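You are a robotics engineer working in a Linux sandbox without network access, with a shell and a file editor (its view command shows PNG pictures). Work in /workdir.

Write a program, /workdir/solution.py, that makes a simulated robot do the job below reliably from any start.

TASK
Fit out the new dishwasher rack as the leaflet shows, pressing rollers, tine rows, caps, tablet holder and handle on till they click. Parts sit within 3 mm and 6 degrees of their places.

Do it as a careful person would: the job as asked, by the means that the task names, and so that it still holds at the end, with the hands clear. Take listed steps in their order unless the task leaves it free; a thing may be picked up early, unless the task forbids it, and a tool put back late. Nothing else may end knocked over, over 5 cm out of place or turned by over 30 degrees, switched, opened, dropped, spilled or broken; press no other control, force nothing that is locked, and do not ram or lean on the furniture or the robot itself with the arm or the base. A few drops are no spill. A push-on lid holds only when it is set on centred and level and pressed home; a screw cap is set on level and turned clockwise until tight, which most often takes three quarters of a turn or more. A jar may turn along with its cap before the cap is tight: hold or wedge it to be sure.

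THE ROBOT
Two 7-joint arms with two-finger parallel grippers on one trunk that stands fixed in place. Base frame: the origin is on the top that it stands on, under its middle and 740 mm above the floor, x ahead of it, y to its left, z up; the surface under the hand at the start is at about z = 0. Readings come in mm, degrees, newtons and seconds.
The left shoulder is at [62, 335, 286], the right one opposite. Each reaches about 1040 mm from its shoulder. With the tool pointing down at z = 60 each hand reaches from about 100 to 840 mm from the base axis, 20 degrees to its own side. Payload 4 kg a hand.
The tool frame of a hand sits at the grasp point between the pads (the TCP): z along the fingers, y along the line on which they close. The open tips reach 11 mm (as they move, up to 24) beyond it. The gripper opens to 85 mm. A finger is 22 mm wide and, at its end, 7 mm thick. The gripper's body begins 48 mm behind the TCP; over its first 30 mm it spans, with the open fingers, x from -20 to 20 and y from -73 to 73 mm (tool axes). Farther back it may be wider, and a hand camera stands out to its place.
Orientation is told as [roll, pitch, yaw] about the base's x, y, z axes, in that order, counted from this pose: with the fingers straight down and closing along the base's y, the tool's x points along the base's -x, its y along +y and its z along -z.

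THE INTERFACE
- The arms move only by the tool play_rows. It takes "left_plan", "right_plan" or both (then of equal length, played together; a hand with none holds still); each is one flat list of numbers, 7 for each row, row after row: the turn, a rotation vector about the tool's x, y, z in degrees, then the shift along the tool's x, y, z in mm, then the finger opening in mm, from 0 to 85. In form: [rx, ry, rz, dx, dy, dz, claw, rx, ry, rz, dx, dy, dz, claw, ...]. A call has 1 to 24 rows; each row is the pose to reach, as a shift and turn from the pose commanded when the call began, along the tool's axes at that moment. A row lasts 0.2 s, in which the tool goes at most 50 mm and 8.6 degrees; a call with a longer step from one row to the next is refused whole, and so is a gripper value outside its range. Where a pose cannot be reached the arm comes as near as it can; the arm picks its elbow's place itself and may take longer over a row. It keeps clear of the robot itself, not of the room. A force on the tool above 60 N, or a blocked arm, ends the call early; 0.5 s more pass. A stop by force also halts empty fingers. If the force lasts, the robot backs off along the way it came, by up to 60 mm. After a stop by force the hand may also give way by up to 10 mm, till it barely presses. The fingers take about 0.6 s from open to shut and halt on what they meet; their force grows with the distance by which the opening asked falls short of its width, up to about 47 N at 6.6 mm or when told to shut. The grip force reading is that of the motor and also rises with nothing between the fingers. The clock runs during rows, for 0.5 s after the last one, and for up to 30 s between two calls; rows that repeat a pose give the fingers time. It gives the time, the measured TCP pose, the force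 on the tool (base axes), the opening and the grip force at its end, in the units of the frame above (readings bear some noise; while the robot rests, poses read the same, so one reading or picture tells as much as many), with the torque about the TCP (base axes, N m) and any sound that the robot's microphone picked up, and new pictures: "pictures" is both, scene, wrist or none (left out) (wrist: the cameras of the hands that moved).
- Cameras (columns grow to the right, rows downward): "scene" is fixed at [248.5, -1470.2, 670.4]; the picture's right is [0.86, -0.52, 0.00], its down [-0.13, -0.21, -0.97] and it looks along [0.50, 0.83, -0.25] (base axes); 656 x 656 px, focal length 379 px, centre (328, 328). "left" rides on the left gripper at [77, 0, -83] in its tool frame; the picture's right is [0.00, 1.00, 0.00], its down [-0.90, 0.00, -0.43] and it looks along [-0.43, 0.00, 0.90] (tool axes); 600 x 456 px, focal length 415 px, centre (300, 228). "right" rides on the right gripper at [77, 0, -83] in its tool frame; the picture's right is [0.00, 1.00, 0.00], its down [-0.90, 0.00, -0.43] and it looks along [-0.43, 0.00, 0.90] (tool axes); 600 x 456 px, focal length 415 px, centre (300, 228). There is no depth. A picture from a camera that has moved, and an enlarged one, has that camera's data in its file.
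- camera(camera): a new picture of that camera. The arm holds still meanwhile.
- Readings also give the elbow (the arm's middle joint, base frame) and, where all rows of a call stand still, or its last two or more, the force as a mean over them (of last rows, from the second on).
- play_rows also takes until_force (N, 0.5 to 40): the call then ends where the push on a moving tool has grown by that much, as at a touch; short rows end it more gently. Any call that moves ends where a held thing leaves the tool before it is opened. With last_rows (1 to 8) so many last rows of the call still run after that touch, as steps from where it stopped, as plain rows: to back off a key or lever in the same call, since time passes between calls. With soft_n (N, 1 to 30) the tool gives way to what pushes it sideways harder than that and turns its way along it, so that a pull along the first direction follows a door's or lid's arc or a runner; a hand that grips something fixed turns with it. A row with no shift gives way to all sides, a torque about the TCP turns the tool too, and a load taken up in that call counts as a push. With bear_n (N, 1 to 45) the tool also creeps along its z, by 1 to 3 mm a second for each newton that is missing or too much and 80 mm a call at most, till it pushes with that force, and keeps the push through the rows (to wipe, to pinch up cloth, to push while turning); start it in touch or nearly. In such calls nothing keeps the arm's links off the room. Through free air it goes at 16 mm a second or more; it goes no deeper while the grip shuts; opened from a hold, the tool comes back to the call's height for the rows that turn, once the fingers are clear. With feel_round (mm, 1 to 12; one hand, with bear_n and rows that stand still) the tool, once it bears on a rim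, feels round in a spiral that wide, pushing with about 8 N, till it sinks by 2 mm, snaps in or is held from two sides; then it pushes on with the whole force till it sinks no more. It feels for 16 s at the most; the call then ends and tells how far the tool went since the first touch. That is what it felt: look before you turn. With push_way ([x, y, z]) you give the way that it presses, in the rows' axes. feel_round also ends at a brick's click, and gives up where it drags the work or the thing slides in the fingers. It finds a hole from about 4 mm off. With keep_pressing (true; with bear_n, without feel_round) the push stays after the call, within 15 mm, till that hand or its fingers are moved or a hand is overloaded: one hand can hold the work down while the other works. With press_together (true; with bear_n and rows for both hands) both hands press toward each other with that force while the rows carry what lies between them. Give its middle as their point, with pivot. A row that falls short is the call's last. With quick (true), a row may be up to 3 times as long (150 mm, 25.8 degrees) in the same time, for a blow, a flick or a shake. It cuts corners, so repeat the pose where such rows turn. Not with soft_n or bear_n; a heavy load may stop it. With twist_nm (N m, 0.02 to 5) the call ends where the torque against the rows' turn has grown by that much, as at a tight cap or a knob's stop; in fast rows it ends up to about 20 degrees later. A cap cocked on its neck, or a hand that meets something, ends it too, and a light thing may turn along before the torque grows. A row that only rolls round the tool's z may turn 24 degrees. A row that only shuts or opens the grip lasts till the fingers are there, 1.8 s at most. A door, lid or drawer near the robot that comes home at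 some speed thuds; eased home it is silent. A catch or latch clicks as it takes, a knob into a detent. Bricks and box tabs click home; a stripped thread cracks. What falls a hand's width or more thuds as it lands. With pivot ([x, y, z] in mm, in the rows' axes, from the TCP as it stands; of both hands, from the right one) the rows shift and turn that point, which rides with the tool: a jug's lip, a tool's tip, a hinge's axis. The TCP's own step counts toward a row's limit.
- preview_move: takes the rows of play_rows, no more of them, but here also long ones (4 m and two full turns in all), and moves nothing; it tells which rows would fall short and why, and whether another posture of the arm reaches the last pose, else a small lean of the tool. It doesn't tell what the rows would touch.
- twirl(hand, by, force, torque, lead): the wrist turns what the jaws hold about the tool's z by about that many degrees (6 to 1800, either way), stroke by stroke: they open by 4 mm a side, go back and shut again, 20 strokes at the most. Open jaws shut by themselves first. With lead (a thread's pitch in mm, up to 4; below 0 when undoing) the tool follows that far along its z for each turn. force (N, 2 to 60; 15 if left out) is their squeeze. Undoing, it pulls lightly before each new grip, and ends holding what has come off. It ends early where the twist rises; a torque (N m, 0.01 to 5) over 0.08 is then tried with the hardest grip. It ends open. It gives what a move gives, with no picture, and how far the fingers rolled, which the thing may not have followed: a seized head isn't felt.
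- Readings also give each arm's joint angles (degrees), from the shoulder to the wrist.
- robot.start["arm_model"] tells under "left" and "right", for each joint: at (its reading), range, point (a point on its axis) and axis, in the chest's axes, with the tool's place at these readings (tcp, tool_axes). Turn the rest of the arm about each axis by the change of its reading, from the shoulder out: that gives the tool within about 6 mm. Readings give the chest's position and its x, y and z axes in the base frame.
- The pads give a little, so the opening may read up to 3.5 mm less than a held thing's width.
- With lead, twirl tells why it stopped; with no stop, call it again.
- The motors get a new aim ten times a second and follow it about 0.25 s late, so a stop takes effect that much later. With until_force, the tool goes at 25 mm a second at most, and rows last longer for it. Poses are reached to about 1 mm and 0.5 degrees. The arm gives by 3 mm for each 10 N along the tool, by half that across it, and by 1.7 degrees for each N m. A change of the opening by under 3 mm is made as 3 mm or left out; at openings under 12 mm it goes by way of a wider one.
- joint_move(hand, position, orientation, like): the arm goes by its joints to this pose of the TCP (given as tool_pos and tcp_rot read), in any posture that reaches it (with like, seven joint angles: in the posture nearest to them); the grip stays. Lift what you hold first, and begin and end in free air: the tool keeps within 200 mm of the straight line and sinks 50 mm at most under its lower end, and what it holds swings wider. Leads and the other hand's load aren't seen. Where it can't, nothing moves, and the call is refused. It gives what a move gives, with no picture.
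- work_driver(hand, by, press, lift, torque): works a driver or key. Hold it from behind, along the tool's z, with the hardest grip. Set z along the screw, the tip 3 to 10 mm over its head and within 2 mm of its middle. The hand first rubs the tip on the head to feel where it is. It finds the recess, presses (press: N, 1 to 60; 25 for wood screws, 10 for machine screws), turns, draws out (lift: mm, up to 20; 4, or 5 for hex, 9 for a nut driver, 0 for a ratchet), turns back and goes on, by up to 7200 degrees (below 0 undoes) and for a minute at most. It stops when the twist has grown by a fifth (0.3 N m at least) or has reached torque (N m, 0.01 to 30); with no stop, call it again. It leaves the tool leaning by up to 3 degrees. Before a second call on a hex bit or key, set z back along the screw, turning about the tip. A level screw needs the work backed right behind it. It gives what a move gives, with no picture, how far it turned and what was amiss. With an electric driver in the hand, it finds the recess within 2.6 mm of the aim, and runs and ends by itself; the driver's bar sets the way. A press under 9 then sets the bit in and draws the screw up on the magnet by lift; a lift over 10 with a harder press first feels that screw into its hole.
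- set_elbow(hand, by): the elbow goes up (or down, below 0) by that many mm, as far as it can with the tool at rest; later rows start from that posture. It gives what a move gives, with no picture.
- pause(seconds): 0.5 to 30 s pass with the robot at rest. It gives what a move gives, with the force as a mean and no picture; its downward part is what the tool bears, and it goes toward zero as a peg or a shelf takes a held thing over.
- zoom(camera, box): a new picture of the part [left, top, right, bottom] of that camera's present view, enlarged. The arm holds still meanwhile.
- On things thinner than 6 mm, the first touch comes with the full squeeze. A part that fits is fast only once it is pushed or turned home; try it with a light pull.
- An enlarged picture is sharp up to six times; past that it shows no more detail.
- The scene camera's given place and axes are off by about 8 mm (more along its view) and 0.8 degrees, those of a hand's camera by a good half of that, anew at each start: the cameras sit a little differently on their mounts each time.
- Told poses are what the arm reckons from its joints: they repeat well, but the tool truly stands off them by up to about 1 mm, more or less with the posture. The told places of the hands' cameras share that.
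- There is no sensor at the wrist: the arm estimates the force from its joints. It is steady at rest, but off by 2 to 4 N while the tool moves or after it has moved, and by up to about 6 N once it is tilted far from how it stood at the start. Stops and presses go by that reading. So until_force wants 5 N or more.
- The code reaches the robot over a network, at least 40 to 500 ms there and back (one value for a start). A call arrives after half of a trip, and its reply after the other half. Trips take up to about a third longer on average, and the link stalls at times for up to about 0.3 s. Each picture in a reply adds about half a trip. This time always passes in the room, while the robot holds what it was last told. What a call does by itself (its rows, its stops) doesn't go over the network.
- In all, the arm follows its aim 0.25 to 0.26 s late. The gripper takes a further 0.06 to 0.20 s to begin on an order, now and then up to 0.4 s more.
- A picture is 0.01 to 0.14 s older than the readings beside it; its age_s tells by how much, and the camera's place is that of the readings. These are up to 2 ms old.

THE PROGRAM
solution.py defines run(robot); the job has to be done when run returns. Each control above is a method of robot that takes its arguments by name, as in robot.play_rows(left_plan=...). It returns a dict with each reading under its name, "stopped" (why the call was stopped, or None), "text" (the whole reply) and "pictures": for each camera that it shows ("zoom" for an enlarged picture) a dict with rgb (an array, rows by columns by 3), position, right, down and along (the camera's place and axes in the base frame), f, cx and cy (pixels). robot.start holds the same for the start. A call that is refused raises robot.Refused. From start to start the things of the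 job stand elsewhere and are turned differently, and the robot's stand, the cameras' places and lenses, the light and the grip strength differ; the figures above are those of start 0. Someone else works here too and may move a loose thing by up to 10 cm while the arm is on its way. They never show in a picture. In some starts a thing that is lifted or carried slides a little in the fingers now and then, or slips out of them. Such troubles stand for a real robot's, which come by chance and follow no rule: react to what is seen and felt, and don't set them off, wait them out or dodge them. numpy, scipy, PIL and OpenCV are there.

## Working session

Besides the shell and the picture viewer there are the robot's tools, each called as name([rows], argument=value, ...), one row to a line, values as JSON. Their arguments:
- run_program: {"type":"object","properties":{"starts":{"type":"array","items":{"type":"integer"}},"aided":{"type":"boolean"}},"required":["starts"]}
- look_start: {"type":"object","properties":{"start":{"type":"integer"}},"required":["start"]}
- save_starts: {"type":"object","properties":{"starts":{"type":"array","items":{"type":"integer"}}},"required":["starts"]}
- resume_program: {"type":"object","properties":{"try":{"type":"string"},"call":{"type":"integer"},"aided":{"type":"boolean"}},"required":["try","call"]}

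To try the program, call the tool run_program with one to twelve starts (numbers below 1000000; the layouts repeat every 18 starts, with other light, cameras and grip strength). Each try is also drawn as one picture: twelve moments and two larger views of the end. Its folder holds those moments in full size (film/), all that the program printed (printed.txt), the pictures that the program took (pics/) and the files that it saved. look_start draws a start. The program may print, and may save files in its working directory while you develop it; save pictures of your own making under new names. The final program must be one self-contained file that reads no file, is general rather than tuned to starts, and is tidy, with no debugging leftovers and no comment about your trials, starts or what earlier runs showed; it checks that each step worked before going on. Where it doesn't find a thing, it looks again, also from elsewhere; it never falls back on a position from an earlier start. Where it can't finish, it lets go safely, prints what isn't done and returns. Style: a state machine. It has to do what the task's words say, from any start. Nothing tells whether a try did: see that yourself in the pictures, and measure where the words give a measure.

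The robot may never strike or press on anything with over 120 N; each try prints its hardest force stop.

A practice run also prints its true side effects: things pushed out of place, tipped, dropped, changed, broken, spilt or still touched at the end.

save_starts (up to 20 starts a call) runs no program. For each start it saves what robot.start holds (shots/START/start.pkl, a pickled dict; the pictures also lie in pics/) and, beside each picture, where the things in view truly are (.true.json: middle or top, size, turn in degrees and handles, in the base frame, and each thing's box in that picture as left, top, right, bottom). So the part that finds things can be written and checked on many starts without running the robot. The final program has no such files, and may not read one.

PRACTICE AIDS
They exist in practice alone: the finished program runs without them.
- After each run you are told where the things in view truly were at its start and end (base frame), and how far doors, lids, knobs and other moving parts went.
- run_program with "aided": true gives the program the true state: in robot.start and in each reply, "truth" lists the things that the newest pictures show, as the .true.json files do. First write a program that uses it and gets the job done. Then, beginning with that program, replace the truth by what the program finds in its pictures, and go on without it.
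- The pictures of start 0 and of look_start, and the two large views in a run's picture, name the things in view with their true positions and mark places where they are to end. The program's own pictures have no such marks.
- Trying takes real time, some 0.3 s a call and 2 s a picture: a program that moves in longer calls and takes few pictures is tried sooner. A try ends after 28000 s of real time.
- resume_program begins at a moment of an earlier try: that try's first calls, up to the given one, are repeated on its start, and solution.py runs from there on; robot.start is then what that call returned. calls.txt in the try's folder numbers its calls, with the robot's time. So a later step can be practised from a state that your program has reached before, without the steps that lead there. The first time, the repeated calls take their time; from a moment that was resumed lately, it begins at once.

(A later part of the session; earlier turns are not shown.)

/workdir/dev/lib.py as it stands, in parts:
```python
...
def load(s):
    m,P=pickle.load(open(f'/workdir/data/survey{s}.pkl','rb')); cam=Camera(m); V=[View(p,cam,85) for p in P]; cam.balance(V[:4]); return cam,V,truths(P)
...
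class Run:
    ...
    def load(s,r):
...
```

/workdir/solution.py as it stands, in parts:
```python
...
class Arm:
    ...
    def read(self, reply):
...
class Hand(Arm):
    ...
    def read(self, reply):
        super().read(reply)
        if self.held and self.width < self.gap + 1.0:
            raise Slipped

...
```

run_program(starts=[183,184,185,186,187,188,189,190,191,192,193,194])

```text
start 183: the program ran to its end; ended at 2387 s after 1161 calls; force stops 0; side effects: none; picture: runs/059_start183/film.png
truly, at the start (base frame, mm): wire rack frame middle [463.0, 385.0, 44.0], turned 45.0 degrees; cutlery holder middle [663.0, 529.0, 35.0], turned 45.0 degrees; cutlery divider middle [722.0, 589.0, 45.0], turned 45.0 degrees; tine row middle [371.0, -10.0, 30.0], turned 45.0 degrees; tine row middle [334.0, 26.0, 30.0], turned 45.0 degrees; tine row middle [298.0, 63.0, 30.0], turned 45.0 degrees; tine row middle [261.0, 100.0, 30.0], turned 45.0 degrees; rack handle middle [198.0, 168.0, 13.0], turned 55.0 degrees; roller clip middle [764.0, 410.0, 21.0], turned 45.0 degrees; roller clip middle [802.0, 449.0, 21.0], turned 45.0 degrees; roller clip middle [841.0, 488.0, 21.0], turned 45.0 degrees; roller clip middle [800.0, 708.0, 9.0], turned -143.0 degrees; prong cap middle [451.0, 62.0, 11.0], turned -125.0 degrees; prong cap middle [445.0, 117.0, 11.0], turned -137.0 degrees; prong cap middle [342.0, 190.0, 11.0], turned 80.0 degrees; prong cap middle [281.0, 202.0, 11.0], turned 72.0 degrees
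truly, at the end (base frame, mm): wire rack frame middle [464.0, 387.0, 44.0], turned 45.0 degrees; cutlery holder middle [502.0, 480.0, 41.0], turned 45.0 degrees; cutlery divider middle [502.0, 481.0, 55.0], turned 46.0 degrees; tine row middle [384.0, 403.0, 36.0], turned -135.0 degrees; tine row middle [415.0, 372.0, 36.0], turned 45.0 degrees; tine row middle [446.0, 341.0, 36.0], turned 45.0 degrees; tine row middle [478.0, 310.0, 36.0], turned 45.0 degrees; rack handle middle [537.0, 315.0, 63.0], turned 45.0 degrees; roller clip middle [309.0, 327.0, 19.0], turned -135.0 degrees; roller clip middle [616.0, 451.0, 19.0], turned -135.0 degrees; roller clip middle [522.0, 543.0, 19.0], turned 46.0 degrees; prong cap middle [422.0, 496.0, 87.0], turned 104.0 degrees; prong cap middle [398.0, 472.0, 87.0], turned -29.0 degrees; prong cap middle [374.0, 448.0, 87.0], turned -60.0 degrees; tablet holder middle [571.0, 411.0, 24.0], turned -104.0 degrees; leaflet middle [240.0, 569.0, 133.0], turned 60.0 degrees
roller clip: it did not go on its seat
fitted a roller clip
fitted a roller clip
fitted a roller clip
roller clip: the way was blocked
fitted a roller clip
fitted a tine row
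fitted a tine row
fitted a tine row
fitted a tine row
fitted a prong cap
prong cap: the fingers did not close on it
prong cap: it is not where it was seen
fitted a prong cap
fitted a prong cap
fitted a prong cap
fitted a prong cap
fitted a prong cap
fitted a tablet holder
fitted a cutlery holder
fitted a cutlery divider
fitted a handle
the rack is fitted out

start 184: the program ran to its end; ended at 2451 s after 1310 calls; force stops 0; side effects: none; picture: runs/059_start184/film.png
truly, at the start (base frame, mm): wire rack frame middle [517.0, 381.0, 44.0], turned 126.0 degrees; cutlery holder middle [667.0, 516.0, 35.0], turned 45.0 degrees; cutlery divider middle [726.0, 576.0, 45.0], turned 45.0 degrees; tine row middle [371.0, -10.0, 30.0], turned 45.0 degrees; tine row middle [334.0, 26.0, 30.0], turned 45.0 degrees; tine row middle [298.0, 63.0, 30.0], turned 45.0 degrees; tine row middle [237.0, 124.0, 12.0], turned 108.0 degrees; rack handle middle [339.0, 293.0, 9.0], turned -43.0 degrees; roller clip middle [767.0, 397.0, 21.0], turned 45.0 degrees; roller clip middle [806.0, 436.0, 21.0], turned 45.0 degrees; roller clip middle [845.0, 475.0, 21.0], turned 45.0 degrees; roller clip middle [884.0, 514.0, 21.0], turned 45.0 degrees; prong cap middle [467.0, 95.0, 11.0], turned -48.0 degrees; prong cap middle [318.0, 185.0, 11.0], turned -108.0 degrees; prong cap middle [482.0, 72.0, 11.0], turned -144.0 degrees; prong cap middle [415.0, 140.0, 11.0], turned -11.0 degrees
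truly, at the end (base frame, mm): wire rack frame middle [517.0, 380.0, 44.0], turned 126.0 degrees; cutlery holder middle [432.0, 431.0, 41.0], turned -54.0 degrees; cutlery divider middle [431.0, 430.0, 55.0], turned 125.0 degrees; tine row middle [524.0, 329.0, 36.0], turned 126.0 degrees; tine row middle [559.0, 355.0, 36.0], turned 126.0 degrees; tine row middle [595.0, 381.0, 36.0], turned 126.0 degrees; tine row middle [488.0, 303.0, 36.0], turned -54.0 degrees; rack handle middle [600.0, 440.0, 63.0], turned -54.0 degrees; roller clip middle [658.0, 294.0, 19.0], turned 126.0 degrees; roller clip middle [551.0, 217.0, 19.0], turned 126.0 degrees; roller clip middle [480.0, 540.0, 19.0], turned -54.0 degrees; roller clip middle [373.0, 463.0, 19.0], turned -54.0 degrees; prong cap middle [423.0, 329.0, 87.0], turned 81.0 degrees; prong cap middle [502.0, 219.0, 87.0], turned -84.0 degrees; prong cap middle [403.0, 357.0, 87.0], turned 49.0 degrees; prong cap middle [463.0, 274.0, 87.0], turned -114.0 degrees
fitted a roller clip
fitted a roller clip
fitted a roller clip
fitted a roller clip
fitted a tine row
fitted a tine row
fitted a tine row
fitted a tine row
fitted a prong cap
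fitted a prong cap
fitted a prong cap
fitted a prong cap
fitted a prong cap
fitted a prong cap
fitted a tablet holder
fitted a cutlery holder
fitted a cutlery divider
fitted a handle
the rack is fitted out

start 185: the program ran to its end; ended at 3071 s after 1451 calls; force stops 0; side effects: none; picture: runs/059_start185/film.png
truly, at the start (base frame, mm): wire rack frame middle [499.0, 370.0, 44.0], turned -60.0 degrees; cutlery holder middle [650.0, 544.0, 35.0], turned 43.0 degrees; cutlery divider middle [711.0, 602.0, 45.0], turned 43.0 degrees; tine row middle [371.0, -10.0, 30.0], turned 45.0 degrees; tine row middle [334.0, 26.0, 30.0], turned 45.0 degrees; tine row middle [298.0, 63.0, 30.0], turned 45.0 degrees; tine row middle [230.0, 134.0, 13.0], turned 170.0 degrees; rack handle middle [143.0, 198.0, 9.0], turned -133.0 degrees; roller clip middle [747.0, 422.0, 21.0], turned 43.0 degrees; roller clip middle [787.0, 460.0, 21.0], turned 43.0 degrees; roller clip middle [827.0, 498.0, 21.0], turned 43.0 degrees; roller clip middle [896.0, 538.0, 13.0], turned -150.0 degrees; prong cap middle [385.0, 180.0, 11.0], turned 134.0 degrees; prong cap middle [474.0, 134.0, 7.0], turned -41.0 degrees; prong cap middle [424.0, 79.0, 11.0], turned -17.0 degrees; prong cap middle [312.0, 219.0, 11.0], turned 50.0 degrees
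truly, at the end (base frame, mm): wire rack frame middle [499.0, 371.0, 44.0], turned -60.0 degrees; cutlery holder middle [578.0, 312.0, 41.0], turned -60.0 degrees; cutlery divider middle [580.0, 311.0, 55.0], turned 120.0 degrees; tine row middle [497.0, 422.0, 36.0], turned -60.0 degrees; tine row middle [459.0, 400.0, 36.0], turned -60.0 degrees; tine row middle [421.0, 378.0, 36.0], turned -60.0 degrees; tine row middle [536.0, 445.0, 36.0], turned 120.0 degrees; rack handle middle [410.0, 320.0, 63.0], turned -60.0 degrees; roller clip middle [368.0, 471.0, 19.0], turned -60.0 degrees; roller clip middle [482.0, 537.0, 19.0], turned -58.0 degrees; roller clip middle [520.0, 208.0, 19.0], turned 120.0 degrees; roller clip middle [634.0, 274.0, 19.0], turned -60.0 degrees; prong cap middle [564.0, 471.0, 88.0], turned -89.0 degrees; prong cap middle [615.0, 383.0, 87.0], turned -130.0 degrees; prong cap middle [598.0, 413.0, 87.0], turned -120.0 degrees; prong cap middle [547.0, 501.0, 87.0], turned -151.0 degrees
fitted a roller clip
fitted a roller clip
fitted a roller clip
roller clip: no way to take it was found
fitted a roller clip
fitted a tine row
fitted a tine row
fitted a tine row
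fitted a tine row
prong cap: it has moved
prong cap: it is not where it was seen
prong cap: no way to take it was found
fitted a prong cap
fitted a prong cap
fitted a prong cap
fitted a prong cap
fitted a prong cap
fitted a prong cap
fitted a tablet holder
fitted a cutlery holder
fitted a cutlery divider
fitted a handle
the rack is fitted out

start 186: the program ran to its end; ended at 2322 s after 1261 calls; force stops 0; side effects: none; picture: runs/059_start186/film.png
truly, at the start (base frame, mm): wire rack frame middle [483.0, 329.0, 44.0], turned 123.0 degrees; cutlery holder middle [640.0, 540.0, 35.0], turned 46.0 degrees; cutlery divider middle [699.0, 600.0, 45.0], turned 46.0 degrees; tine row middle [365.0, 1.0, 30.0], turned 46.0 degrees; tine row middle [328.0, 37.0, 30.0], turned 46.0 degrees; tine row middle [290.0, 73.0, 30.0], turned 46.0 degrees; tine row middle [252.0, 109.0, 30.0], turned 46.0 degrees; rack handle middle [133.0, 210.0, 9.0], turned 6.0 degrees; roller clip middle [741.0, 423.0, 21.0], turned 46.0 degrees; roller clip middle [780.0, 462.0, 21.0], turned 46.0 degrees; roller clip middle [818.0, 501.0, 21.0], turned 46.0 degrees; roller clip middle [790.0, 587.0, 13.0], turned -60.0 degrees; prong cap middle [381.0, 172.0, 11.0], turned -96.0 degrees; prong cap middle [437.0, 65.0, 11.0], turned -19.0 degrees; prong cap middle [406.0, 108.0, 11.0], turned 28.0 degrees; prong cap middle [270.0, 255.0, 11.0], turned -50.0 degrees
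truly, at the end (base frame, mm): wire rack frame middle [483.0, 330.0, 44.0], turned 123.0 degrees; cutlery holder middle [402.0, 387.0, 41.0], turned -57.0 degrees; cutlery divider middle [400.0, 387.0, 55.0], turned 123.0 degrees; tine row middle [450.0, 255.0, 36.0], turned -57.0 degrees; tine row middle [487.0, 279.0, 36.0], turned 123.0 degrees; tine row middle [524.0, 303.0, 36.0], turned 123.0 degrees; tine row middle [561.0, 327.0, 36.0], turned 123.0 degrees; rack handle middle [569.0, 386.0, 63.0], turned 123.0 degrees; roller clip middle [619.0, 238.0, 19.0], turned 123.0 degrees; roller clip middle [509.0, 165.0, 19.0], turned 123.0 degrees; roller clip middle [453.0, 492.0, 19.0], turned -57.0 degrees; roller clip middle [343.0, 420.0, 19.0], turned 123.0 degrees; prong cap middle [405.0, 255.0, 87.0], turned 78.0 degrees; prong cap middle [368.0, 312.0, 87.0], turned 48.0 degrees; prong cap middle [386.0, 284.0, 87.0], turned 18.0 degrees; prong cap middle [442.0, 198.0, 87.0], turned 61.0 degrees
fitted a roller clip
fitted a roller clip
fitted a roller clip
fitted a roller clip
fitted a tine row
fitted a tine row
fitted a tine row
tine row: it is not home
fitted a tine row
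fitted a prong cap
fitted a prong cap
fitted a prong cap
fitted a prong cap
fitted a prong cap
fitted a prong cap
fitted a tablet holder
fitted a cutlery holder
fitted a cutlery divider
fitted a handle
the rack is fitted out

start 187: the program ran to its end; ended at 2434 s after 1208 calls; force stops 0; side effects: none; picture: runs/059_start187/film.png
truly, at the start (base frame, mm): wire rack frame middle [459.0, 400.0, 44.0], turned 41.0 degrees; cutlery holder middle [663.0, 529.0, 35.0], turned 45.0 degrees; cutlery divider middle [722.0, 589.0, 45.0], turned 45.0 degrees; tine row middle [371.0, -10.0, 30.0], turned 45.0 degrees; tine row middle [334.0, 26.0, 30.0], turned 45.0 degrees; tine row middle [298.0, 63.0, 30.0], turned 45.0 degrees; tine row middle [261.0, 100.0, 30.0], turned 45.0 degrees; rack handle middle [198.0, 127.0, 15.0], turned 45.0 degrees; roller clip middle [764.0, 410.0, 21.0], turned 45.0 degrees; roller clip middle [802.0, 449.0, 21.0], turned 45.0 degrees; roller clip middle [841.0, 488.0, 21.0], turned 45.0 degrees; roller clip middle [965.0, 544.0, 9.0], turned 60.0 degrees; prong cap middle [460.0, 95.0, 11.0], turned 168.0 degrees; prong cap middle [423.0, 134.0, 11.0], turned -93.0 degrees; prong cap middle [272.0, 173.0, 11.0], turned -123.0 degrees; prong cap middle [450.0, 57.0, 11.0], turned -160.0 degrees
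truly, at the end (base frame, mm): wire rack frame middle [456.0, 397.0, 44.0], turned 43.0 degrees; cutlery holder middle [499.0, 487.0, 41.0], turned 43.0 degrees; cutlery divider middle [499.0, 487.0, 55.0], turned 43.0 degrees; tine row middle [377.0, 417.0, 36.0], turned -137.0 degrees; tine row middle [407.0, 384.0, 36.0], turned -137.0 degrees; tine row middle [436.0, 352.0, 36.0], turned -137.0 degrees; tine row middle [466.0, 319.0, 36.0], turned 43.0 degrees; rack handle middle [526.0, 321.0, 63.0], turned 43.0 degrees; roller clip middle [387.0, 247.0, 19.0], turned 42.0 degrees; roller clip middle [298.0, 344.0, 19.0], turned -137.0 degrees; roller clip middle [611.0, 453.0, 19.0], turned -137.0 degrees; roller clip middle [522.0, 550.0, 19.0], turned 41.0 degrees; prong cap middle [394.0, 484.0, 87.0], turned -47.0 degrees; prong cap middle [369.0, 461.0, 87.0], turned 43.0 degrees; prong cap middle [344.0, 438.0, 87.0], turned -49.0 degrees; prong cap middle [319.0, 415.0, 88.0], turned 78.0 degrees
fitted a roller clip
fitted a roller clip
roller clip: it slid in the fingers
fitted a roller clip
fitted a roller clip
fitted a tine row
fitted a tine row
fitted a tine row
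fitted a tine row
fitted a prong cap
fitted a prong cap
fitted a prong cap
fitted a prong cap
fitted a prong cap
fitted a prong cap
fitted a tablet holder
fitted a cutlery holder
fitted a cutlery divider
fitted a handle
the rack is fitted out

start 188: the program ran to its end; ended at 2924 s after 1280 calls; force stops 0; side effects: none; picture: runs/059_start188/film.png
truly, at the start (base frame, mm): wire rack frame middle [528.0, 311.0, 44.0], turned 124.0 degrees; cutlery holder middle [630.0, 514.0, 35.0], turned 49.0 degrees; cutlery divider middle [685.0, 577.0, 45.0], turned 49.0 degrees; tine row middle [366.0, 1.0, 30.0], turned 49.0 degrees; tine row middle [327.0, 35.0, 30.0], turned 49.0 degrees; tine row middle [287.0, 69.0, 30.0], turned 49.0 degrees; tine row middle [248.0, 103.0, 30.0], turned 49.0 degrees; rack handle middle [224.0, 138.0, 13.0], turned -119.0 degrees; roller clip middle [738.0, 402.0, 21.0], turned 49.0 degrees; roller clip middle [774.0, 444.0, 21.0], turned 49.0 degrees; roller clip middle [810.0, 485.0, 21.0], turned 49.0 degrees; roller clip middle [804.0, 708.0, 9.0], turned -109.0 degrees; prong cap middle [455.0, 108.0, 11.0], turned 151.0 degrees; prong cap middle [277.0, 189.0, 11.0], turned -106.0 degrees; prong cap middle [373.0, 175.0, 11.0], turned 7.0 degrees; prong cap middle [290.0, 232.0, 11.0], turned -61.0 degrees
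truly, at the end (base frame, mm): wire rack frame middle [529.0, 309.0, 44.0], turned 125.0 degrees; cutlery holder middle [446.0, 363.0, 41.0], turned -55.0 degrees; cutlery divider middle [445.0, 363.0, 55.0], turned 125.0 degrees; tine row middle [499.0, 233.0, 36.0], turned -55.0 degrees; tine row middle [535.0, 259.0, 36.0], turned 125.0 degrees; tine row middle [571.0, 284.0, 36.0], turned 125.0 degrees; tine row middle [607.0, 309.0, 36.0], turned 125.0 degrees; rack handle middle [613.0, 368.0, 63.0], turned 125.0 degrees; roller clip middle [668.0, 221.0, 19.0], turned 124.0 degrees; roller clip middle [560.0, 146.0, 19.0], turned 124.0 degrees; roller clip middle [494.0, 471.0, 19.0], turned -56.0 degrees; roller clip middle [386.0, 395.0, 19.0], turned 125.0 degrees; prong cap middle [414.0, 288.0, 87.0], turned 21.0 degrees; prong cap middle [453.0, 232.0, 87.0], turned 80.0 degrees; prong cap middle [434.0, 260.0, 87.0], turned 86.0 degrees; prong cap middle [473.0, 204.0, 87.0], turned 139.0 degrees
fitted a roller clip
fitted a roller clip
fitted a roller clip
fitted a roller clip
fitted a tine row
fitted a tine row
fitted a tine row
fitted a tine row
prong cap: it is not where it was seen
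prong cap: no way to take it was found
fitted a prong cap
fitted a prong cap
fitted a prong cap
fitted a prong cap
fitted a prong cap
fitted a prong cap
fitted a tablet holder
fitted a cutlery holder
fitted a cutlery divider
fitted a handle
the rack is fitted out

start 189: the program ran to its end; ended at 2365 s after 1267 calls; force stops 0; side effects: none; picture: runs/059_start189/film.png
truly, at the start (base frame, mm): wire rack frame middle [452.0, 397.0, 44.0], turned 38.0 degrees; cutlery holder middle [663.0, 529.0, 35.0], turned 45.0 degrees; cutlery divider middle [722.0, 589.0, 45.0], turned 45.0 degrees; tine row middle [371.0, -10.0, 30.0], turned 45.0 degrees; tine row middle [334.0, 26.0, 30.0], turned 45.0 degrees; tine row middle [298.0, 63.0, 30.0], turned 45.0 degrees; tine row middle [261.0, 100.0, 30.0], turned 45.0 degrees; rack handle middle [198.0, 127.0, 15.0], turned 45.0 degrees; roller clip middle [764.0, 410.0, 21.0], turned 45.0 degrees; roller clip middle [802.0, 449.0, 21.0], turned 45.0 degrees; roller clip middle [841.0, 488.0, 21.0], turned 45.0 degrees; roller clip middle [908.0, 501.0, 13.0], turned 108.0 degrees; prong cap middle [450.0, 143.0, 7.0], turned 122.0 degrees; prong cap middle [277.0, 176.0, 11.0], turned 78.0 degrees; prong cap middle [378.0, 145.0, 14.0], turned 45.0 degrees; prong cap middle [397.0, 109.0, 11.0], turned -62.0 degrees
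truly, at the end (base frame, mm): wire rack frame middle [451.0, 398.0, 44.0], turned 38.0 degrees; cutlery holder middle [501.0, 485.0, 41.0], turned 38.0 degrees; cutlery divider middle [502.0, 486.0, 55.0], turned 38.0 degrees; tine row middle [374.0, 424.0, 36.0], turned -142.0 degrees; tine row middle [401.0, 389.0, 36.0], turned -142.0 degrees; tine row middle [428.0, 354.0, 36.0], turned -142.0 degrees; tine row middle [455.0, 319.0, 36.0], turned 38.0 degrees; rack handle middle [514.0, 316.0, 63.0], turned 38.0 degrees; roller clip middle [370.0, 254.0, 19.0], turned 38.0 degrees; roller clip middle [289.0, 358.0, 19.0], turned -142.0 degrees; roller clip middle [610.0, 440.0, 19.0], turned 38.0 degrees; roller clip middle [529.0, 545.0, 19.0], turned 38.0 degrees; prong cap middle [424.0, 511.0, 87.0], turned 67.0 degrees; prong cap middle [370.0, 469.0, 87.0], turned -67.0 degrees; prong cap middle [397.0, 490.0, 87.0], turned -37.0 degrees; prong cap middle [316.0, 427.0, 87.0], turned -94.0 degrees
roller clip: it did not go on its seat
fitted a roller clip
fitted a roller clip
fitted a roller clip
fitted a roller clip
fitted a tine row
fitted a tine row
fitted a tine row
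fitted a tine row
fitted a prong cap
prong cap: the fingers did not close on it
prong cap: it is not where it was seen
fitted a prong cap
fitted a prong cap
fitted a prong cap
fitted a prong cap
fitted a prong cap
fitted a tablet holder
fitted a cutlery holder
fitted a cutlery divider
fitted a handle
the rack is fitted out

start 190: the program ran to its end; ended at 2401 s after 1267 calls; force stops 0; side effects: none; picture: runs/059_start190/film.png
truly, at the start (base frame, mm): wire rack frame middle [501.0, 337.0, 44.0], turned 49.0 degrees; cutlery holder middle [657.0, 528.0, 35.0], turned 46.0 degrees; cutlery divider middle [715.0, 589.0, 45.0], turned 46.0 degrees; tine row middle [371.0, -10.0, 30.0], turned 45.0 degrees; tine row middle [334.0, 26.0, 30.0], turned 45.0 degrees; tine row middle [298.0, 63.0, 30.0], turned 45.0 degrees; tine row middle [261.0, 100.0, 30.0], turned 45.0 degrees; rack handle middle [198.0, 127.0, 15.0], turned 45.0 degrees; roller clip middle [759.0, 411.0, 21.0], turned 46.0 degrees; roller clip middle [797.0, 451.0, 21.0], turned 46.0 degrees; roller clip middle [836.0, 490.0, 21.0], turned 46.0 degrees; roller clip middle [921.0, 595.0, 9.0], turned -102.0 degrees; prong cap middle [374.0, 141.0, 11.0], turned -139.0 degrees; prong cap middle [302.0, 196.0, 11.0], turned -101.0 degrees; prong cap middle [342.0, 154.0, 11.0], turned -31.0 degrees; prong cap middle [319.0, 240.0, 11.0], turned -154.0 degrees
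truly, at the end (base frame, mm): wire rack frame middle [501.0, 337.0, 44.0], turned 48.0 degrees; cutlery holder middle [535.0, 430.0, 41.0], turned 47.0 degrees; cutlery divider middle [535.0, 432.0, 55.0], turned 47.0 degrees; tine row middle [420.0, 350.0, 36.0], turned -132.0 degrees; tine row middle [453.0, 320.0, 36.0], turned 48.0 degrees; tine row middle [485.0, 291.0, 36.0], turned 48.0 degrees; tine row middle [518.0, 261.0, 36.0], turned 48.0 degrees; rack handle middle [577.0, 268.0, 63.0], turned -132.0 degrees; roller clip middle [445.0, 182.0, 19.0], turned 47.0 degrees; roller clip middle [348.0, 271.0, 19.0], turned 48.0 degrees; roller clip middle [650.0, 407.0, 19.0], turned -131.0 degrees; roller clip middle [553.0, 495.0, 19.0], turned 48.0 degrees; prong cap middle [455.0, 444.0, 87.0], turned 92.0 degrees; prong cap middle [409.0, 394.0, 87.0], turned -42.0 degrees; prong cap middle [432.0, 419.0, 87.0], turned -58.0 degrees; tablet holder middle [607.0, 365.0, 24.0], turned 5.0 degrees
roller clip: it has moved
roller clip: it is not where it was seen
fitted a roller clip
fitted a roller clip
fitted a roller clip
fitted a roller clip
fitted a tine row
fitted a tine row
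fitted a tine row
fitted a tine row
fitted a prong cap
fitted a prong cap
fitted a prong cap
fitted a prong cap
fitted a prong cap
fitted a prong cap
fitted a tablet holder
fitted a cutlery holder
fitted a cutlery divider
fitted a handle
the rack is fitted out

start 191: the program ran to its end; ended at 2360 s after 1280 calls; force stops 0; side effects: none; picture: runs/059_start191/film.png
truly, at the start (base frame, mm): wire rack frame middle [535.0, 329.0, 44.0], turned 142.0 degrees; cutlery holder middle [645.0, 532.0, 35.0], turned 40.0 degrees; cutlery divider middle [710.0, 585.0, 45.0], turned 40.0 degrees; tine row middle [371.0, -11.0, 30.0], turned 45.0 degrees; tine row middle [334.0, 26.0, 30.0], turned 45.0 degrees; tine row middle [298.0, 63.0, 30.0], turned 45.0 degrees; tine row middle [261.0, 100.0, 30.0], turned 45.0 degrees; rack handle middle [324.0, 297.0, 9.0], turned -25.0 degrees; roller clip middle [734.0, 404.0, 21.0], turned 40.0 degrees; roller clip middle [776.0, 439.0, 21.0], turned 40.0 degrees; roller clip middle [819.0, 474.0, 21.0], turned 40.0 degrees; roller clip middle [989.0, 564.0, 9.0], turned -176.0 degrees; prong cap middle [421.0, 131.0, 11.0], turned -81.0 degrees; prong cap middle [414.0, 110.0, 14.0], turned 45.0 degrees; prong cap middle [268.0, 235.0, 11.0], turned -91.0 degrees; prong cap middle [490.0, 71.0, 11.0], turned 142.0 degrees
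truly, at the end (base frame, mm): wire rack frame middle [534.0, 332.0, 44.0], turned 141.0 degrees; cutlery holder middle [440.0, 360.0, 41.0], turned 141.0 degrees; cutlery divider middle [440.0, 359.0, 55.0], turned -38.0 degrees; tine row middle [527.0, 251.0, 36.0], turned -39.0 degrees; tine row middle [554.0, 285.0, 36.0], turned 141.0 degrees; tine row middle [582.0, 320.0, 36.0], turned 141.0 degrees; tine row middle [609.0, 354.0, 36.0], turned 141.0 degrees; rack handle middle [598.0, 412.0, 63.0], turned 141.0 degrees; roller clip middle [693.0, 287.0, 19.0], turned 141.0 degrees; roller clip middle [610.0, 184.0, 19.0], turned 142.0 degrees; roller clip middle [455.0, 477.0, 19.0], turned -39.0 degrees; roller clip middle [373.0, 374.0, 19.0], turned -39.0 degrees; prong cap middle [510.0, 215.0, 87.0], turned -139.0 degrees; prong cap middle [563.0, 173.0, 87.0], turned -113.0 degrees; prong cap middle [537.0, 194.0, 87.0], turned 81.0 degrees; prong cap middle [430.0, 279.0, 87.0], turned 66.0 degrees
fitted a roller clip
roller clip: it slid in the fingers
fitted a roller clip
fitted a roller clip
fitted a roller clip
fitted a tine row
fitted a tine row
fitted a tine row
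fitted a tine row
fitted a prong cap
fitted a prong cap
fitted a prong cap
fitted a prong cap
fitted a prong cap
fitted a prong cap
fitted a tablet holder
fitted a cutlery holder
fitted a cutlery divider
fitted a handle
the rack is fitted out

start 192: the program ran to its end; ended at 2831 s after 1432 calls; force stops 1, the hardest at 60 N; side effects: none; picture: runs/059_start192/film.png
truly, at the start (base frame, mm): wire rack frame middle [530.0, 338.0, 44.0], turned 115.0 degrees; cutlery holder middle [663.0, 529.0, 35.0], turned 45.0 degrees; cutlery divider middle [722.0, 589.0, 45.0], turned 45.0 degrees; tine row middle [391.0, -19.0, 30.0], turned 47.0 degrees; tine row middle [353.0, 17.0, 30.0], turned 47.0 degrees; tine row middle [119.0, 173.0, 9.0], turned 40.0 degrees; tine row middle [319.0, 59.0, 12.0], turned -144.0 degrees; rack handle middle [245.0, 114.0, 13.0], turned 42.0 degrees; roller clip middle [764.0, 410.0, 21.0], turned 45.0 degrees; roller clip middle [802.0, 449.0, 21.0], turned 45.0 degrees; roller clip middle [841.0, 488.0, 21.0], turned 45.0 degrees; roller clip middle [901.0, 558.0, 21.0], turned 120.0 degrees; prong cap middle [483.0, 93.0, 11.0], turned -50.0 degrees; prong cap middle [415.0, 132.0, 11.0], turned 108.0 degrees; prong cap middle [279.0, 304.0, 7.0], turned -116.0 degrees; prong cap middle [373.0, 134.0, 11.0], turned 0.0 degrees
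truly, at the end (base frame, mm): wire rack frame middle [530.0, 337.0, 44.0], turned 116.0 degrees; cutlery holder middle [457.0, 403.0, 41.0], turned -64.0 degrees; cutlery divider middle [457.0, 404.0, 55.0], turned 116.0 degrees; tine row middle [568.0, 305.0, 36.0], turned 116.0 degrees; tine row middle [607.0, 324.0, 36.0], turned 116.0 degrees; tine row middle [528.0, 286.0, 36.0], turned 116.0 degrees; tine row middle [488.0, 267.0, 36.0], turned -65.0 degrees; rack handle middle [623.0, 381.0, 63.0], turned 116.0 degrees; roller clip middle [654.0, 227.0, 19.0], turned -65.0 degrees; roller clip middle [534.0, 170.0, 19.0], turned 116.0 degrees; roller clip middle [522.0, 501.0, 19.0], turned -64.0 degrees; roller clip middle [403.0, 444.0, 19.0], turned -66.0 degrees; prong cap middle [414.0, 334.0, 87.0], turned 40.0 degrees; prong cap middle [428.0, 304.0, 87.0], turned 131.0 degrees; prong cap middle [487.0, 181.0, 87.0], turned -94.0 degrees; prong cap middle [443.0, 273.0, 87.0], turned -124.0 degrees
roller clip: it has moved
roller clip: it is not where it was seen
fitted a roller clip
fitted a roller clip
fitted a roller clip
fitted a roller clip
fitted a tine row
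fitted a tine row
fitted a tine row
fitted a tine row
fitted a prong cap
fitted a prong cap
fitted a prong cap
fitted a prong cap
fitted a prong cap
fitted a prong cap
fitted a tablet holder
fitted a cutlery holder
fitted a cutlery divider
fitted a handle
the rack is fitted out

start 193: the program ran to its end; ended at 2566 s after 1259 calls; force stops 0; side effects: none; picture: runs/059_start193/film.png
truly, at the start (base frame, mm): wire rack frame middle [503.0, 353.0, 44.0], turned 45.0 degrees; cutlery holder middle [652.0, 539.0, 35.0], turned 45.0 degrees; cutlery divider middle [712.0, 598.0, 45.0], turned 45.0 degrees; tine row middle [371.0, -10.0, 30.0], turned 45.0 degrees; tine row middle [334.0, 26.0, 30.0], turned 45.0 degrees; tine row middle [298.0, 63.0, 30.0], turned 45.0 degrees; tine row middle [265.0, 117.0, 12.0], turned 39.0 degrees; rack handle middle [129.0, 220.0, 9.0], turned -154.0 degrees; roller clip middle [752.0, 420.0, 21.0], turned 45.0 degrees; roller clip middle [791.0, 459.0, 21.0], turned 45.0 degrees; roller clip middle [830.0, 497.0, 21.0], turned 45.0 degrees; prong cap middle [473.0, 71.0, 11.0], turned 74.0 degrees; prong cap middle [283.0, 247.0, 11.0], turned 78.0 degrees; prong cap middle [474.0, 24.0, 7.0], turned -135.0 degrees; prong cap middle [437.0, 99.0, 11.0], turned -49.0 degrees; prong cap middle [373.0, 129.0, 11.0], turned -52.0 degrees
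truly, at the end (base frame, mm): wire rack frame middle [502.0, 354.0, 44.0], turned 45.0 degrees; cutlery holder middle [541.0, 446.0, 41.0], turned 45.0 degrees; cutlery divider middle [541.0, 448.0, 55.0], turned 46.0 degrees; tine row middle [453.0, 339.0, 36.0], turned 45.0 degrees; tine row middle [485.0, 308.0, 36.0], turned 45.0 degrees; tine row middle [516.0, 277.0, 36.0], turned 45.0 degrees; tine row middle [422.0, 370.0, 36.0], turned 45.0 degrees; roller clip middle [440.0, 201.0, 19.0], turned 45.0 degrees; roller clip middle [347.0, 294.0, 19.0], turned 45.0 degrees; roller clip middle [655.0, 417.0, 19.0], turned 45.0 degrees; roller clip middle [561.0, 510.0, 19.0], turned -134.0 degrees; prong cap middle [437.0, 439.0, 87.0], turned -30.0 degrees; prong cap middle [461.0, 463.0, 87.0], turned 76.0 degrees; prong cap middle [413.0, 415.0, 87.0], turned -30.0 degrees; tablet holder middle [609.0, 377.0, 24.0], turned -168.0 degrees; leaflet middle [281.0, 527.0, 133.0], turned 57.0 degrees
fitted a roller clip
fitted a roller clip
fitted a roller clip
fitted a roller clip
fitted a tine row
fitted a tine row
fitted a tine row
fitted a tine row
fitted a prong cap
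fitted a prong cap
fitted a prong cap
fitted a prong cap
fitted a prong cap
fitted a prong cap
fitted a tablet holder
fitted a cutlery holder
fitted a cutlery divider
fitted a handle
the rack is fitted out

start 194: the program ran to its end; ended at 2300 s after 1257 calls; force stops 0; side effects: none; picture: runs/059_start194/film.png
truly, at the start (base frame, mm): wire rack frame middle [469.0, 400.0, 44.0], turned 45.0 degrees; cutlery holder middle [663.0, 529.0, 35.0], turned 45.0 degrees; cutlery divider middle [722.0, 589.0, 45.0], turned 45.0 degrees; tine row middle [363.0, -4.0, 30.0], turned 46.0 degrees; tine row middle [325.0, 33.0, 30.0], turned 46.0 degrees; tine row middle [288.0, 69.0, 30.0], turned 46.0 degrees; tine row middle [228.0, 103.0, 12.0], turned -119.0 degrees; rack handle middle [187.0, 132.0, 15.0], turned 46.0 degrees; roller clip middle [764.0, 410.0, 21.0], turned 45.0 degrees; roller clip middle [802.0, 449.0, 21.0], turned 45.0 degrees; roller clip middle [841.0, 488.0, 21.0], turned 45.0 degrees; roller clip middle [755.0, 708.0, 21.0], turned -11.0 degrees; prong cap middle [475.0, 85.0, 11.0], turned -66.0 degrees; prong cap middle [445.0, 51.0, 11.0], turned -118.0 degrees; prong cap middle [367.0, 152.0, 14.0], turned 46.0 degrees; prong cap middle [435.0, 90.0, 11.0], turned -58.0 degrees
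truly, at the end (base frame, mm): wire rack frame middle [468.0, 393.0, 44.0], turned 44.0 degrees; cutlery holder middle [508.0, 483.0, 41.0], turned 44.0 degrees; cutlery divider middle [509.0, 484.0, 55.0], turned -137.0 degrees; tine row middle [418.0, 379.0, 36.0], turned -136.0 degrees; tine row middle [449.0, 347.0, 36.0], turned 44.0 degrees; tine row middle [479.0, 315.0, 36.0], turned 44.0 degrees; tine row middle [388.0, 411.0, 36.0], turned -137.0 degrees; rack handle middle [538.0, 318.0, 63.0], turned 44.0 degrees; roller clip middle [401.0, 242.0, 19.0], turned 43.0 degrees; roller clip middle [311.0, 337.0, 19.0], turned -136.0 degrees; roller clip middle [531.0, 547.0, 19.0], turned -136.0 degrees; roller clip middle [622.0, 451.0, 19.0], turned -137.0 degrees; prong cap middle [429.0, 503.0, 87.0], turned 29.0 degrees; prong cap middle [405.0, 479.0, 87.0], turned -47.0 degrees; prong cap middle [380.0, 456.0, 87.0], turned -27.0 degrees; tablet holder middle [576.0, 413.0, 25.0], turned -157.0 degrees
fitted a roller clip
fitted a roller clip
fitted a roller clip
fitted a roller clip
fitted a tine row
fitted a tine row
fitted a tine row
fitted a tine row
fitted a prong cap
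fitted a prong cap
fitted a prong cap
fitted a prong cap
fitted a prong cap
fitted a prong cap
tablet holder: it slipped out
tablet holder: it is not home
tablet holder: the rack was not where it had been
fitted a tablet holder
fitted a cutlery holder
fitted a cutlery divider
fitted a handle
the rack is fitted out
```

```bash
cd /workdir && python3 - <<'E'
import re
s=open('/tmp/m.py').read()
new='''D={
183:"R 464 387 44 45;b 502 480 41 45;d 502 481 55 46;t 384 403 36 -135;t 415 372 36 45;t 446 341 36 45;t 478 310 36 45;h 537 315 63 45;r 309 327 19 -135;r 616 451 19 -135;r 522 543 19 46;c 422 496 87 0;c 398 472 87 0;c 374 448 87 0;u 571 411 24 0",
184:"R 517 380 44 126;b 432 431 41 -54;d 431 430 55 125;t 524 329 36 126;t 559 355 36 126;t 595 381 36 126;t 488 303 36 -54;h 600 440 63 -54;r 658 294 19 126;r 551 217 19 126;r 480 540 19 -54;r 373 463 19 -54;c 423 329 87 0;c 502 219 87 0;c 403 357 87 0;c 463 274 87 0",
185:"R 499 371 44 -60;b 578 312 41 -60;d 580 311 55 120;t 497 422 36 -60;t 459 400 36 -60;t 421 378 36 -60;t 536 445 36 120;h 410 320 63 -60;r 368 471 19 -60;r 482 537 19 -58;r 520 208 19 120;r 634 274 19 -60;c 564 471 88 0;c 615 383 87 0;c 598 413 87 0;c 547 501 87 0",
186:"R 483 330 44 123;b 402 387 41 -57;d 400 387 55 123;t 450 255 36 -57;t 487 279 36 123;t 524 303 36 123;t 561 327 36 123;h 569 386 63 123;r 619 238 19 123;r 509 165 19 123;r 453 492 19 -57;r 343 420 19 123;c 405 255 87 0;c 368 312 87 0;c 386 284 87 0;c 442 198 87 0",
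187:"R 456 397 44 43;b 499 487 41 43;d 499 487 55 43;t 377 417 36 -137;t 407 384 36 -137;t 436 352 36 -137;t 466 319 36 43;h 526 321 63 43;r 387 247 19 42;r 298 344 19 -137;r 611 453 19 -137;r 522 550 19 41;c 394 484 87 0;c 369 461 87 0;c 344 438 87 0;c 319 415 88 0",
188:"R 529 309 44 125;b 446 363 41 -55;d 445 363 55 125;t 499 233 36 -55;t 535 259 36 125;t 571 284 36 125;t 607 309 36 125;h 613 368 63 125;r 668 221 19 124;r 560 146 19 124;r 494 471 19 -56;r 386 395 19 125;c 414 288 87 0;c 453 232 87 0;c 434 260 87 0;c 473 204 87 0",
189:"R 451 398 44 38;b 501 485 41 38;d 502 486 55 38;t 374 424 36 -142;t 401 389 36 -142;t 428 354 36 -142;t 455 319 36 38;h 514 316 63 38;r 370 254 19 38;r 289 358 19 -142;r 610 440 19 38;r 529 545 19 38;c 424 511 87 0;c 370 469 87 0;c 397 490 87 0;c 316 427 87 0",
190:"R 501 337 44 48;b 535 430 41 47;d 535 432 55 47;t 420 350 36 -132;t 453 320 36 48;t 485 291 36 48;t 518 261 36 48;h 577 268 63 -132;r 445 182 19 47;r 348 271 19 48;r 650 407 19 -131;r 553 495 19 48;c 455 444 87 0;c 409 394 87 0;c 432 419 87 0;u 607 365 24 0",
191:"R 534 332 44 141;b 440 360 41 141;d 440 359 55 -38;t 527 251 36 -39;t 554 285 36 141;t 582 320 36 141;t 609 354 36 141;h 598 412 63 141;r 693 287 19 141;r 610 184 19 142;r 455 477 19 -39;r 373 374 19 -39;c 510 215 87 0;c 563 173 87 0;c 537 194 87 0;c 430 279 87 0",
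192:"R 530 337 44 116;b 457 403 41 -64;d 457 404 55 116;t 568 305 36 116;t 607 324 36 116;t 528 286 36 116;t 488 267 36 -65;h 623 381 63 116;r 654 227 19 -65;r 534 170 19 116;r 522 501 19 -64;r 403 444 19 -66;c 414 334 87 0;c 428 304 87 0;c 487 181 87 0;c 443 273 87 0",
193:"R 502 354 44 45;b 541 446 41 45;d 541 448 55 46;t 453 339 36 45;t 485 308 36 45;t 516 277 36 45;t 422 370 36 45;r 440 201 19 45;r 347 294 19 45;r 655 417 19 45;r 561 510 19 -134;c 437 439 87 0;c 461 463 87 0;c 413 415 87 0;u 609 377 24 0",
194:"R 468 393 44 44;b 508 483 41 44;d 509 484 55 -137;t 418 379 36 -136;t 449 347 36 44;t 479 315 36 44;t 388 411 36 -137;h 538 318 63 44;r 401 242 19 43;r 311 337 19 -136;r 531 547 19 -136;r 622 451 19 -137;c 429 503 87 0;c 405 479 87 0;c 380 456 87 0;u 576 413 25 0"}
K='''
open('/tmp/m2.py','w').write(s[:s.index('D={')]+new+s[s.index('dict(b='):])
E
python3 /tmp/m2.py; python3 - <<'E'
import glob,cv2,numpy as np,json
ims=[]
for s in range(183,195):
    fs=sorted(glob.glob(f'/workdir/runs/059_start{s}/pics/*_left.png'),key=lambda f:int(f.split('/')[-1].split('_')[0]))
    f=[f for f in fs if json.load(open(f[:-3]+'json'))['position'][2]>310][-1]
    im=cv2.imread(f); cv2.putText(im,f'{s} (-{len(fs)-fs.index(f)})',(5,22),0,.8,(0,0,255),2); ims.append(im)
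cv2.imwrite('/tmp/s.png',np.vstack([np.hstack(ims[i:i+3]) for i in range(0,len(ims),3)]))
E
cat runs/05[89]_start*/printed.txt | grep -v "^fitted" | sed 's/^[a-z ]*: //' | sort | uniq -c | sort -rn; for w in "slipped out" "slid in" "did not go on\|not home" "blocked\|met something"; do echo "$w:" $(grep -l "$w" runs/05[89]_start*/printed.txt | sed 's/.*start//; s/\/.*//'); done; cmp solution.py runs/059_start194/solution.py && cmp solution.py runs/058_start171/solution.py && echo same
```

```text
rack middle [ 0.  -2.5 44. ]
183 14 worst 1.7 mm (d) worst turn 1
184 15 worst 2.0 mm (d) worst turn 1
185 15 worst 1.5 mm (c) worst turn 2
186 15 worst 1.8 mm (b) worst turn 0
187 15 worst 1.7 mm (c) worst turn 2
188 15 worst 1.3 mm (b) worst turn 1
189 15 worst 2.3 mm (d) worst turn 0
190 15 worst 1.2 mm (d) worst turn 1
191 15 worst 2.0 mm (b) worst turn 1
192 15 worst 1.6 mm (d) worst turn 2
193 14 worst 2.1 mm (d) worst turn 1
194 15 worst 1.3 mm (b) worst turn 1

183 rms 0.23 basket [ 0.8 -0.2] divider [1.5 0.5] 1.6 div-basket [0.7 0.7]
184 rms 0.27 basket [-0.7  0.8] divider [-1.   2.2] 2.4 div-basket [-0.2  1.4]
185 rms 0.28 basket [-1.1  0.4] divider [0.8 1.6] 1.8 div-basket [1.9 1.2]
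186 rms 0.22 basket [-0.  -1.7] divider [ 1.1 -0. ] 1.1 div-basket [1.1 1.7]
187 rms 0.30 basket [ 0.8 -1. ] divider [ 0.8 -1. ] 1.3 div-basket [0. 0.]
188 rms 0.25 basket [-0.5 -1. ] divider [ 0.  -0.2] 0.2 div-basket [0.6 0.8]
189 rms 0.29 basket [1.1 0.3] divider [2.5 0.4] 2.6 div-basket [1.4 0.2]
190 rms 0.25 basket [-0.5 -0.9] divider [1.  0.5] 1.1 div-basket [1.5 1.3]
191 rms 0.27 basket [-1.1 -1.3] divider [-1.7 -0.5] 1.8 div-basket [-0.6  0.8]
192 rms 0.29 basket [-0.7 -0.8] divider [ 0.2 -1.2] 1.2 div-basket [ 0.9 -0.4]
193 rms 0.26 basket [ 0.6 -0.8] divider [2.  0.6] 2.1 div-basket [1.4 1.4]
194 rms 0.30 basket [-0.5 -0.5] divider [ 0.9 -0.4] 1.0 div-basket [1.4 0. ]
[-0.15 -0.56  0.69  0.2 ] [0.75 0.71 1.12 0.95]
     24 the rack is fitted out
     12 it slid in the fingers
     11 it did not go on its seat
      9 it is not where it was seen
      6 it slipped out
      4 the fingers did not close on it
      4 no way to take it was found
      4 it has moved
      3 it is not home
      2 the way was blocked
      2 the rack was not where it had been
      2 the fingers met something
slipped out: 173 177 194
slid in: 172 173 176 178 180 181 182 187 191
did not go on\|not home: 171 172 173 176 178 179 180 182 183 186 189 194
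blocked\|met something: 176 182 183
same
```

View /tmp/s.png

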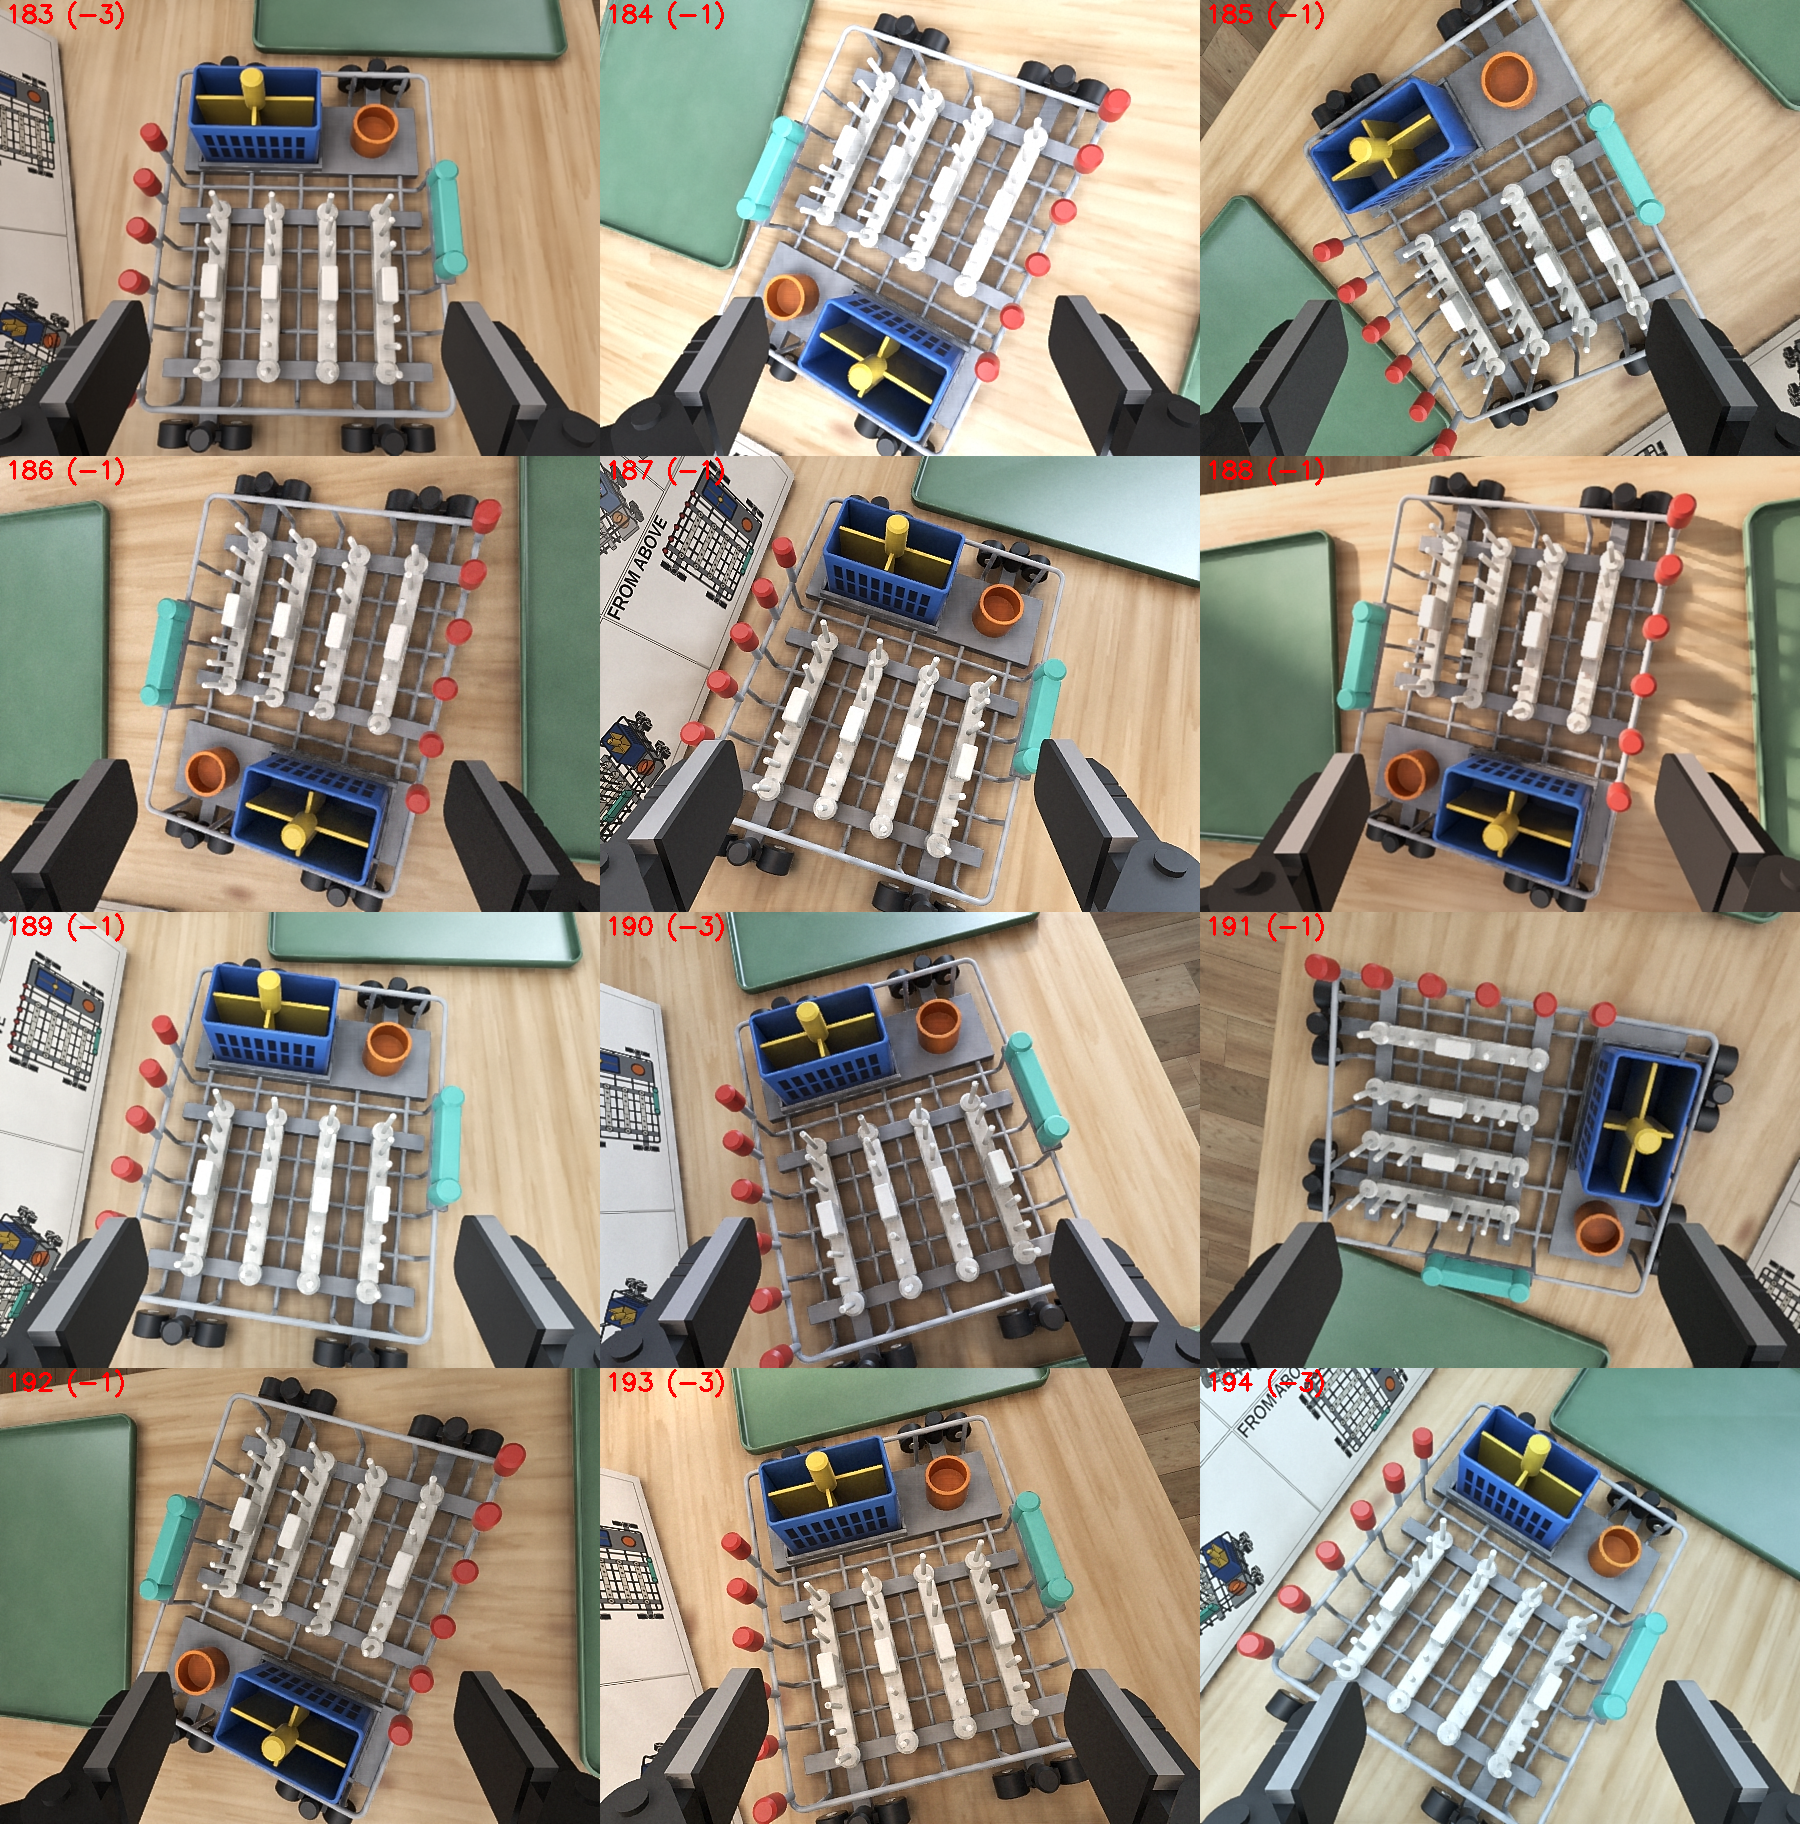

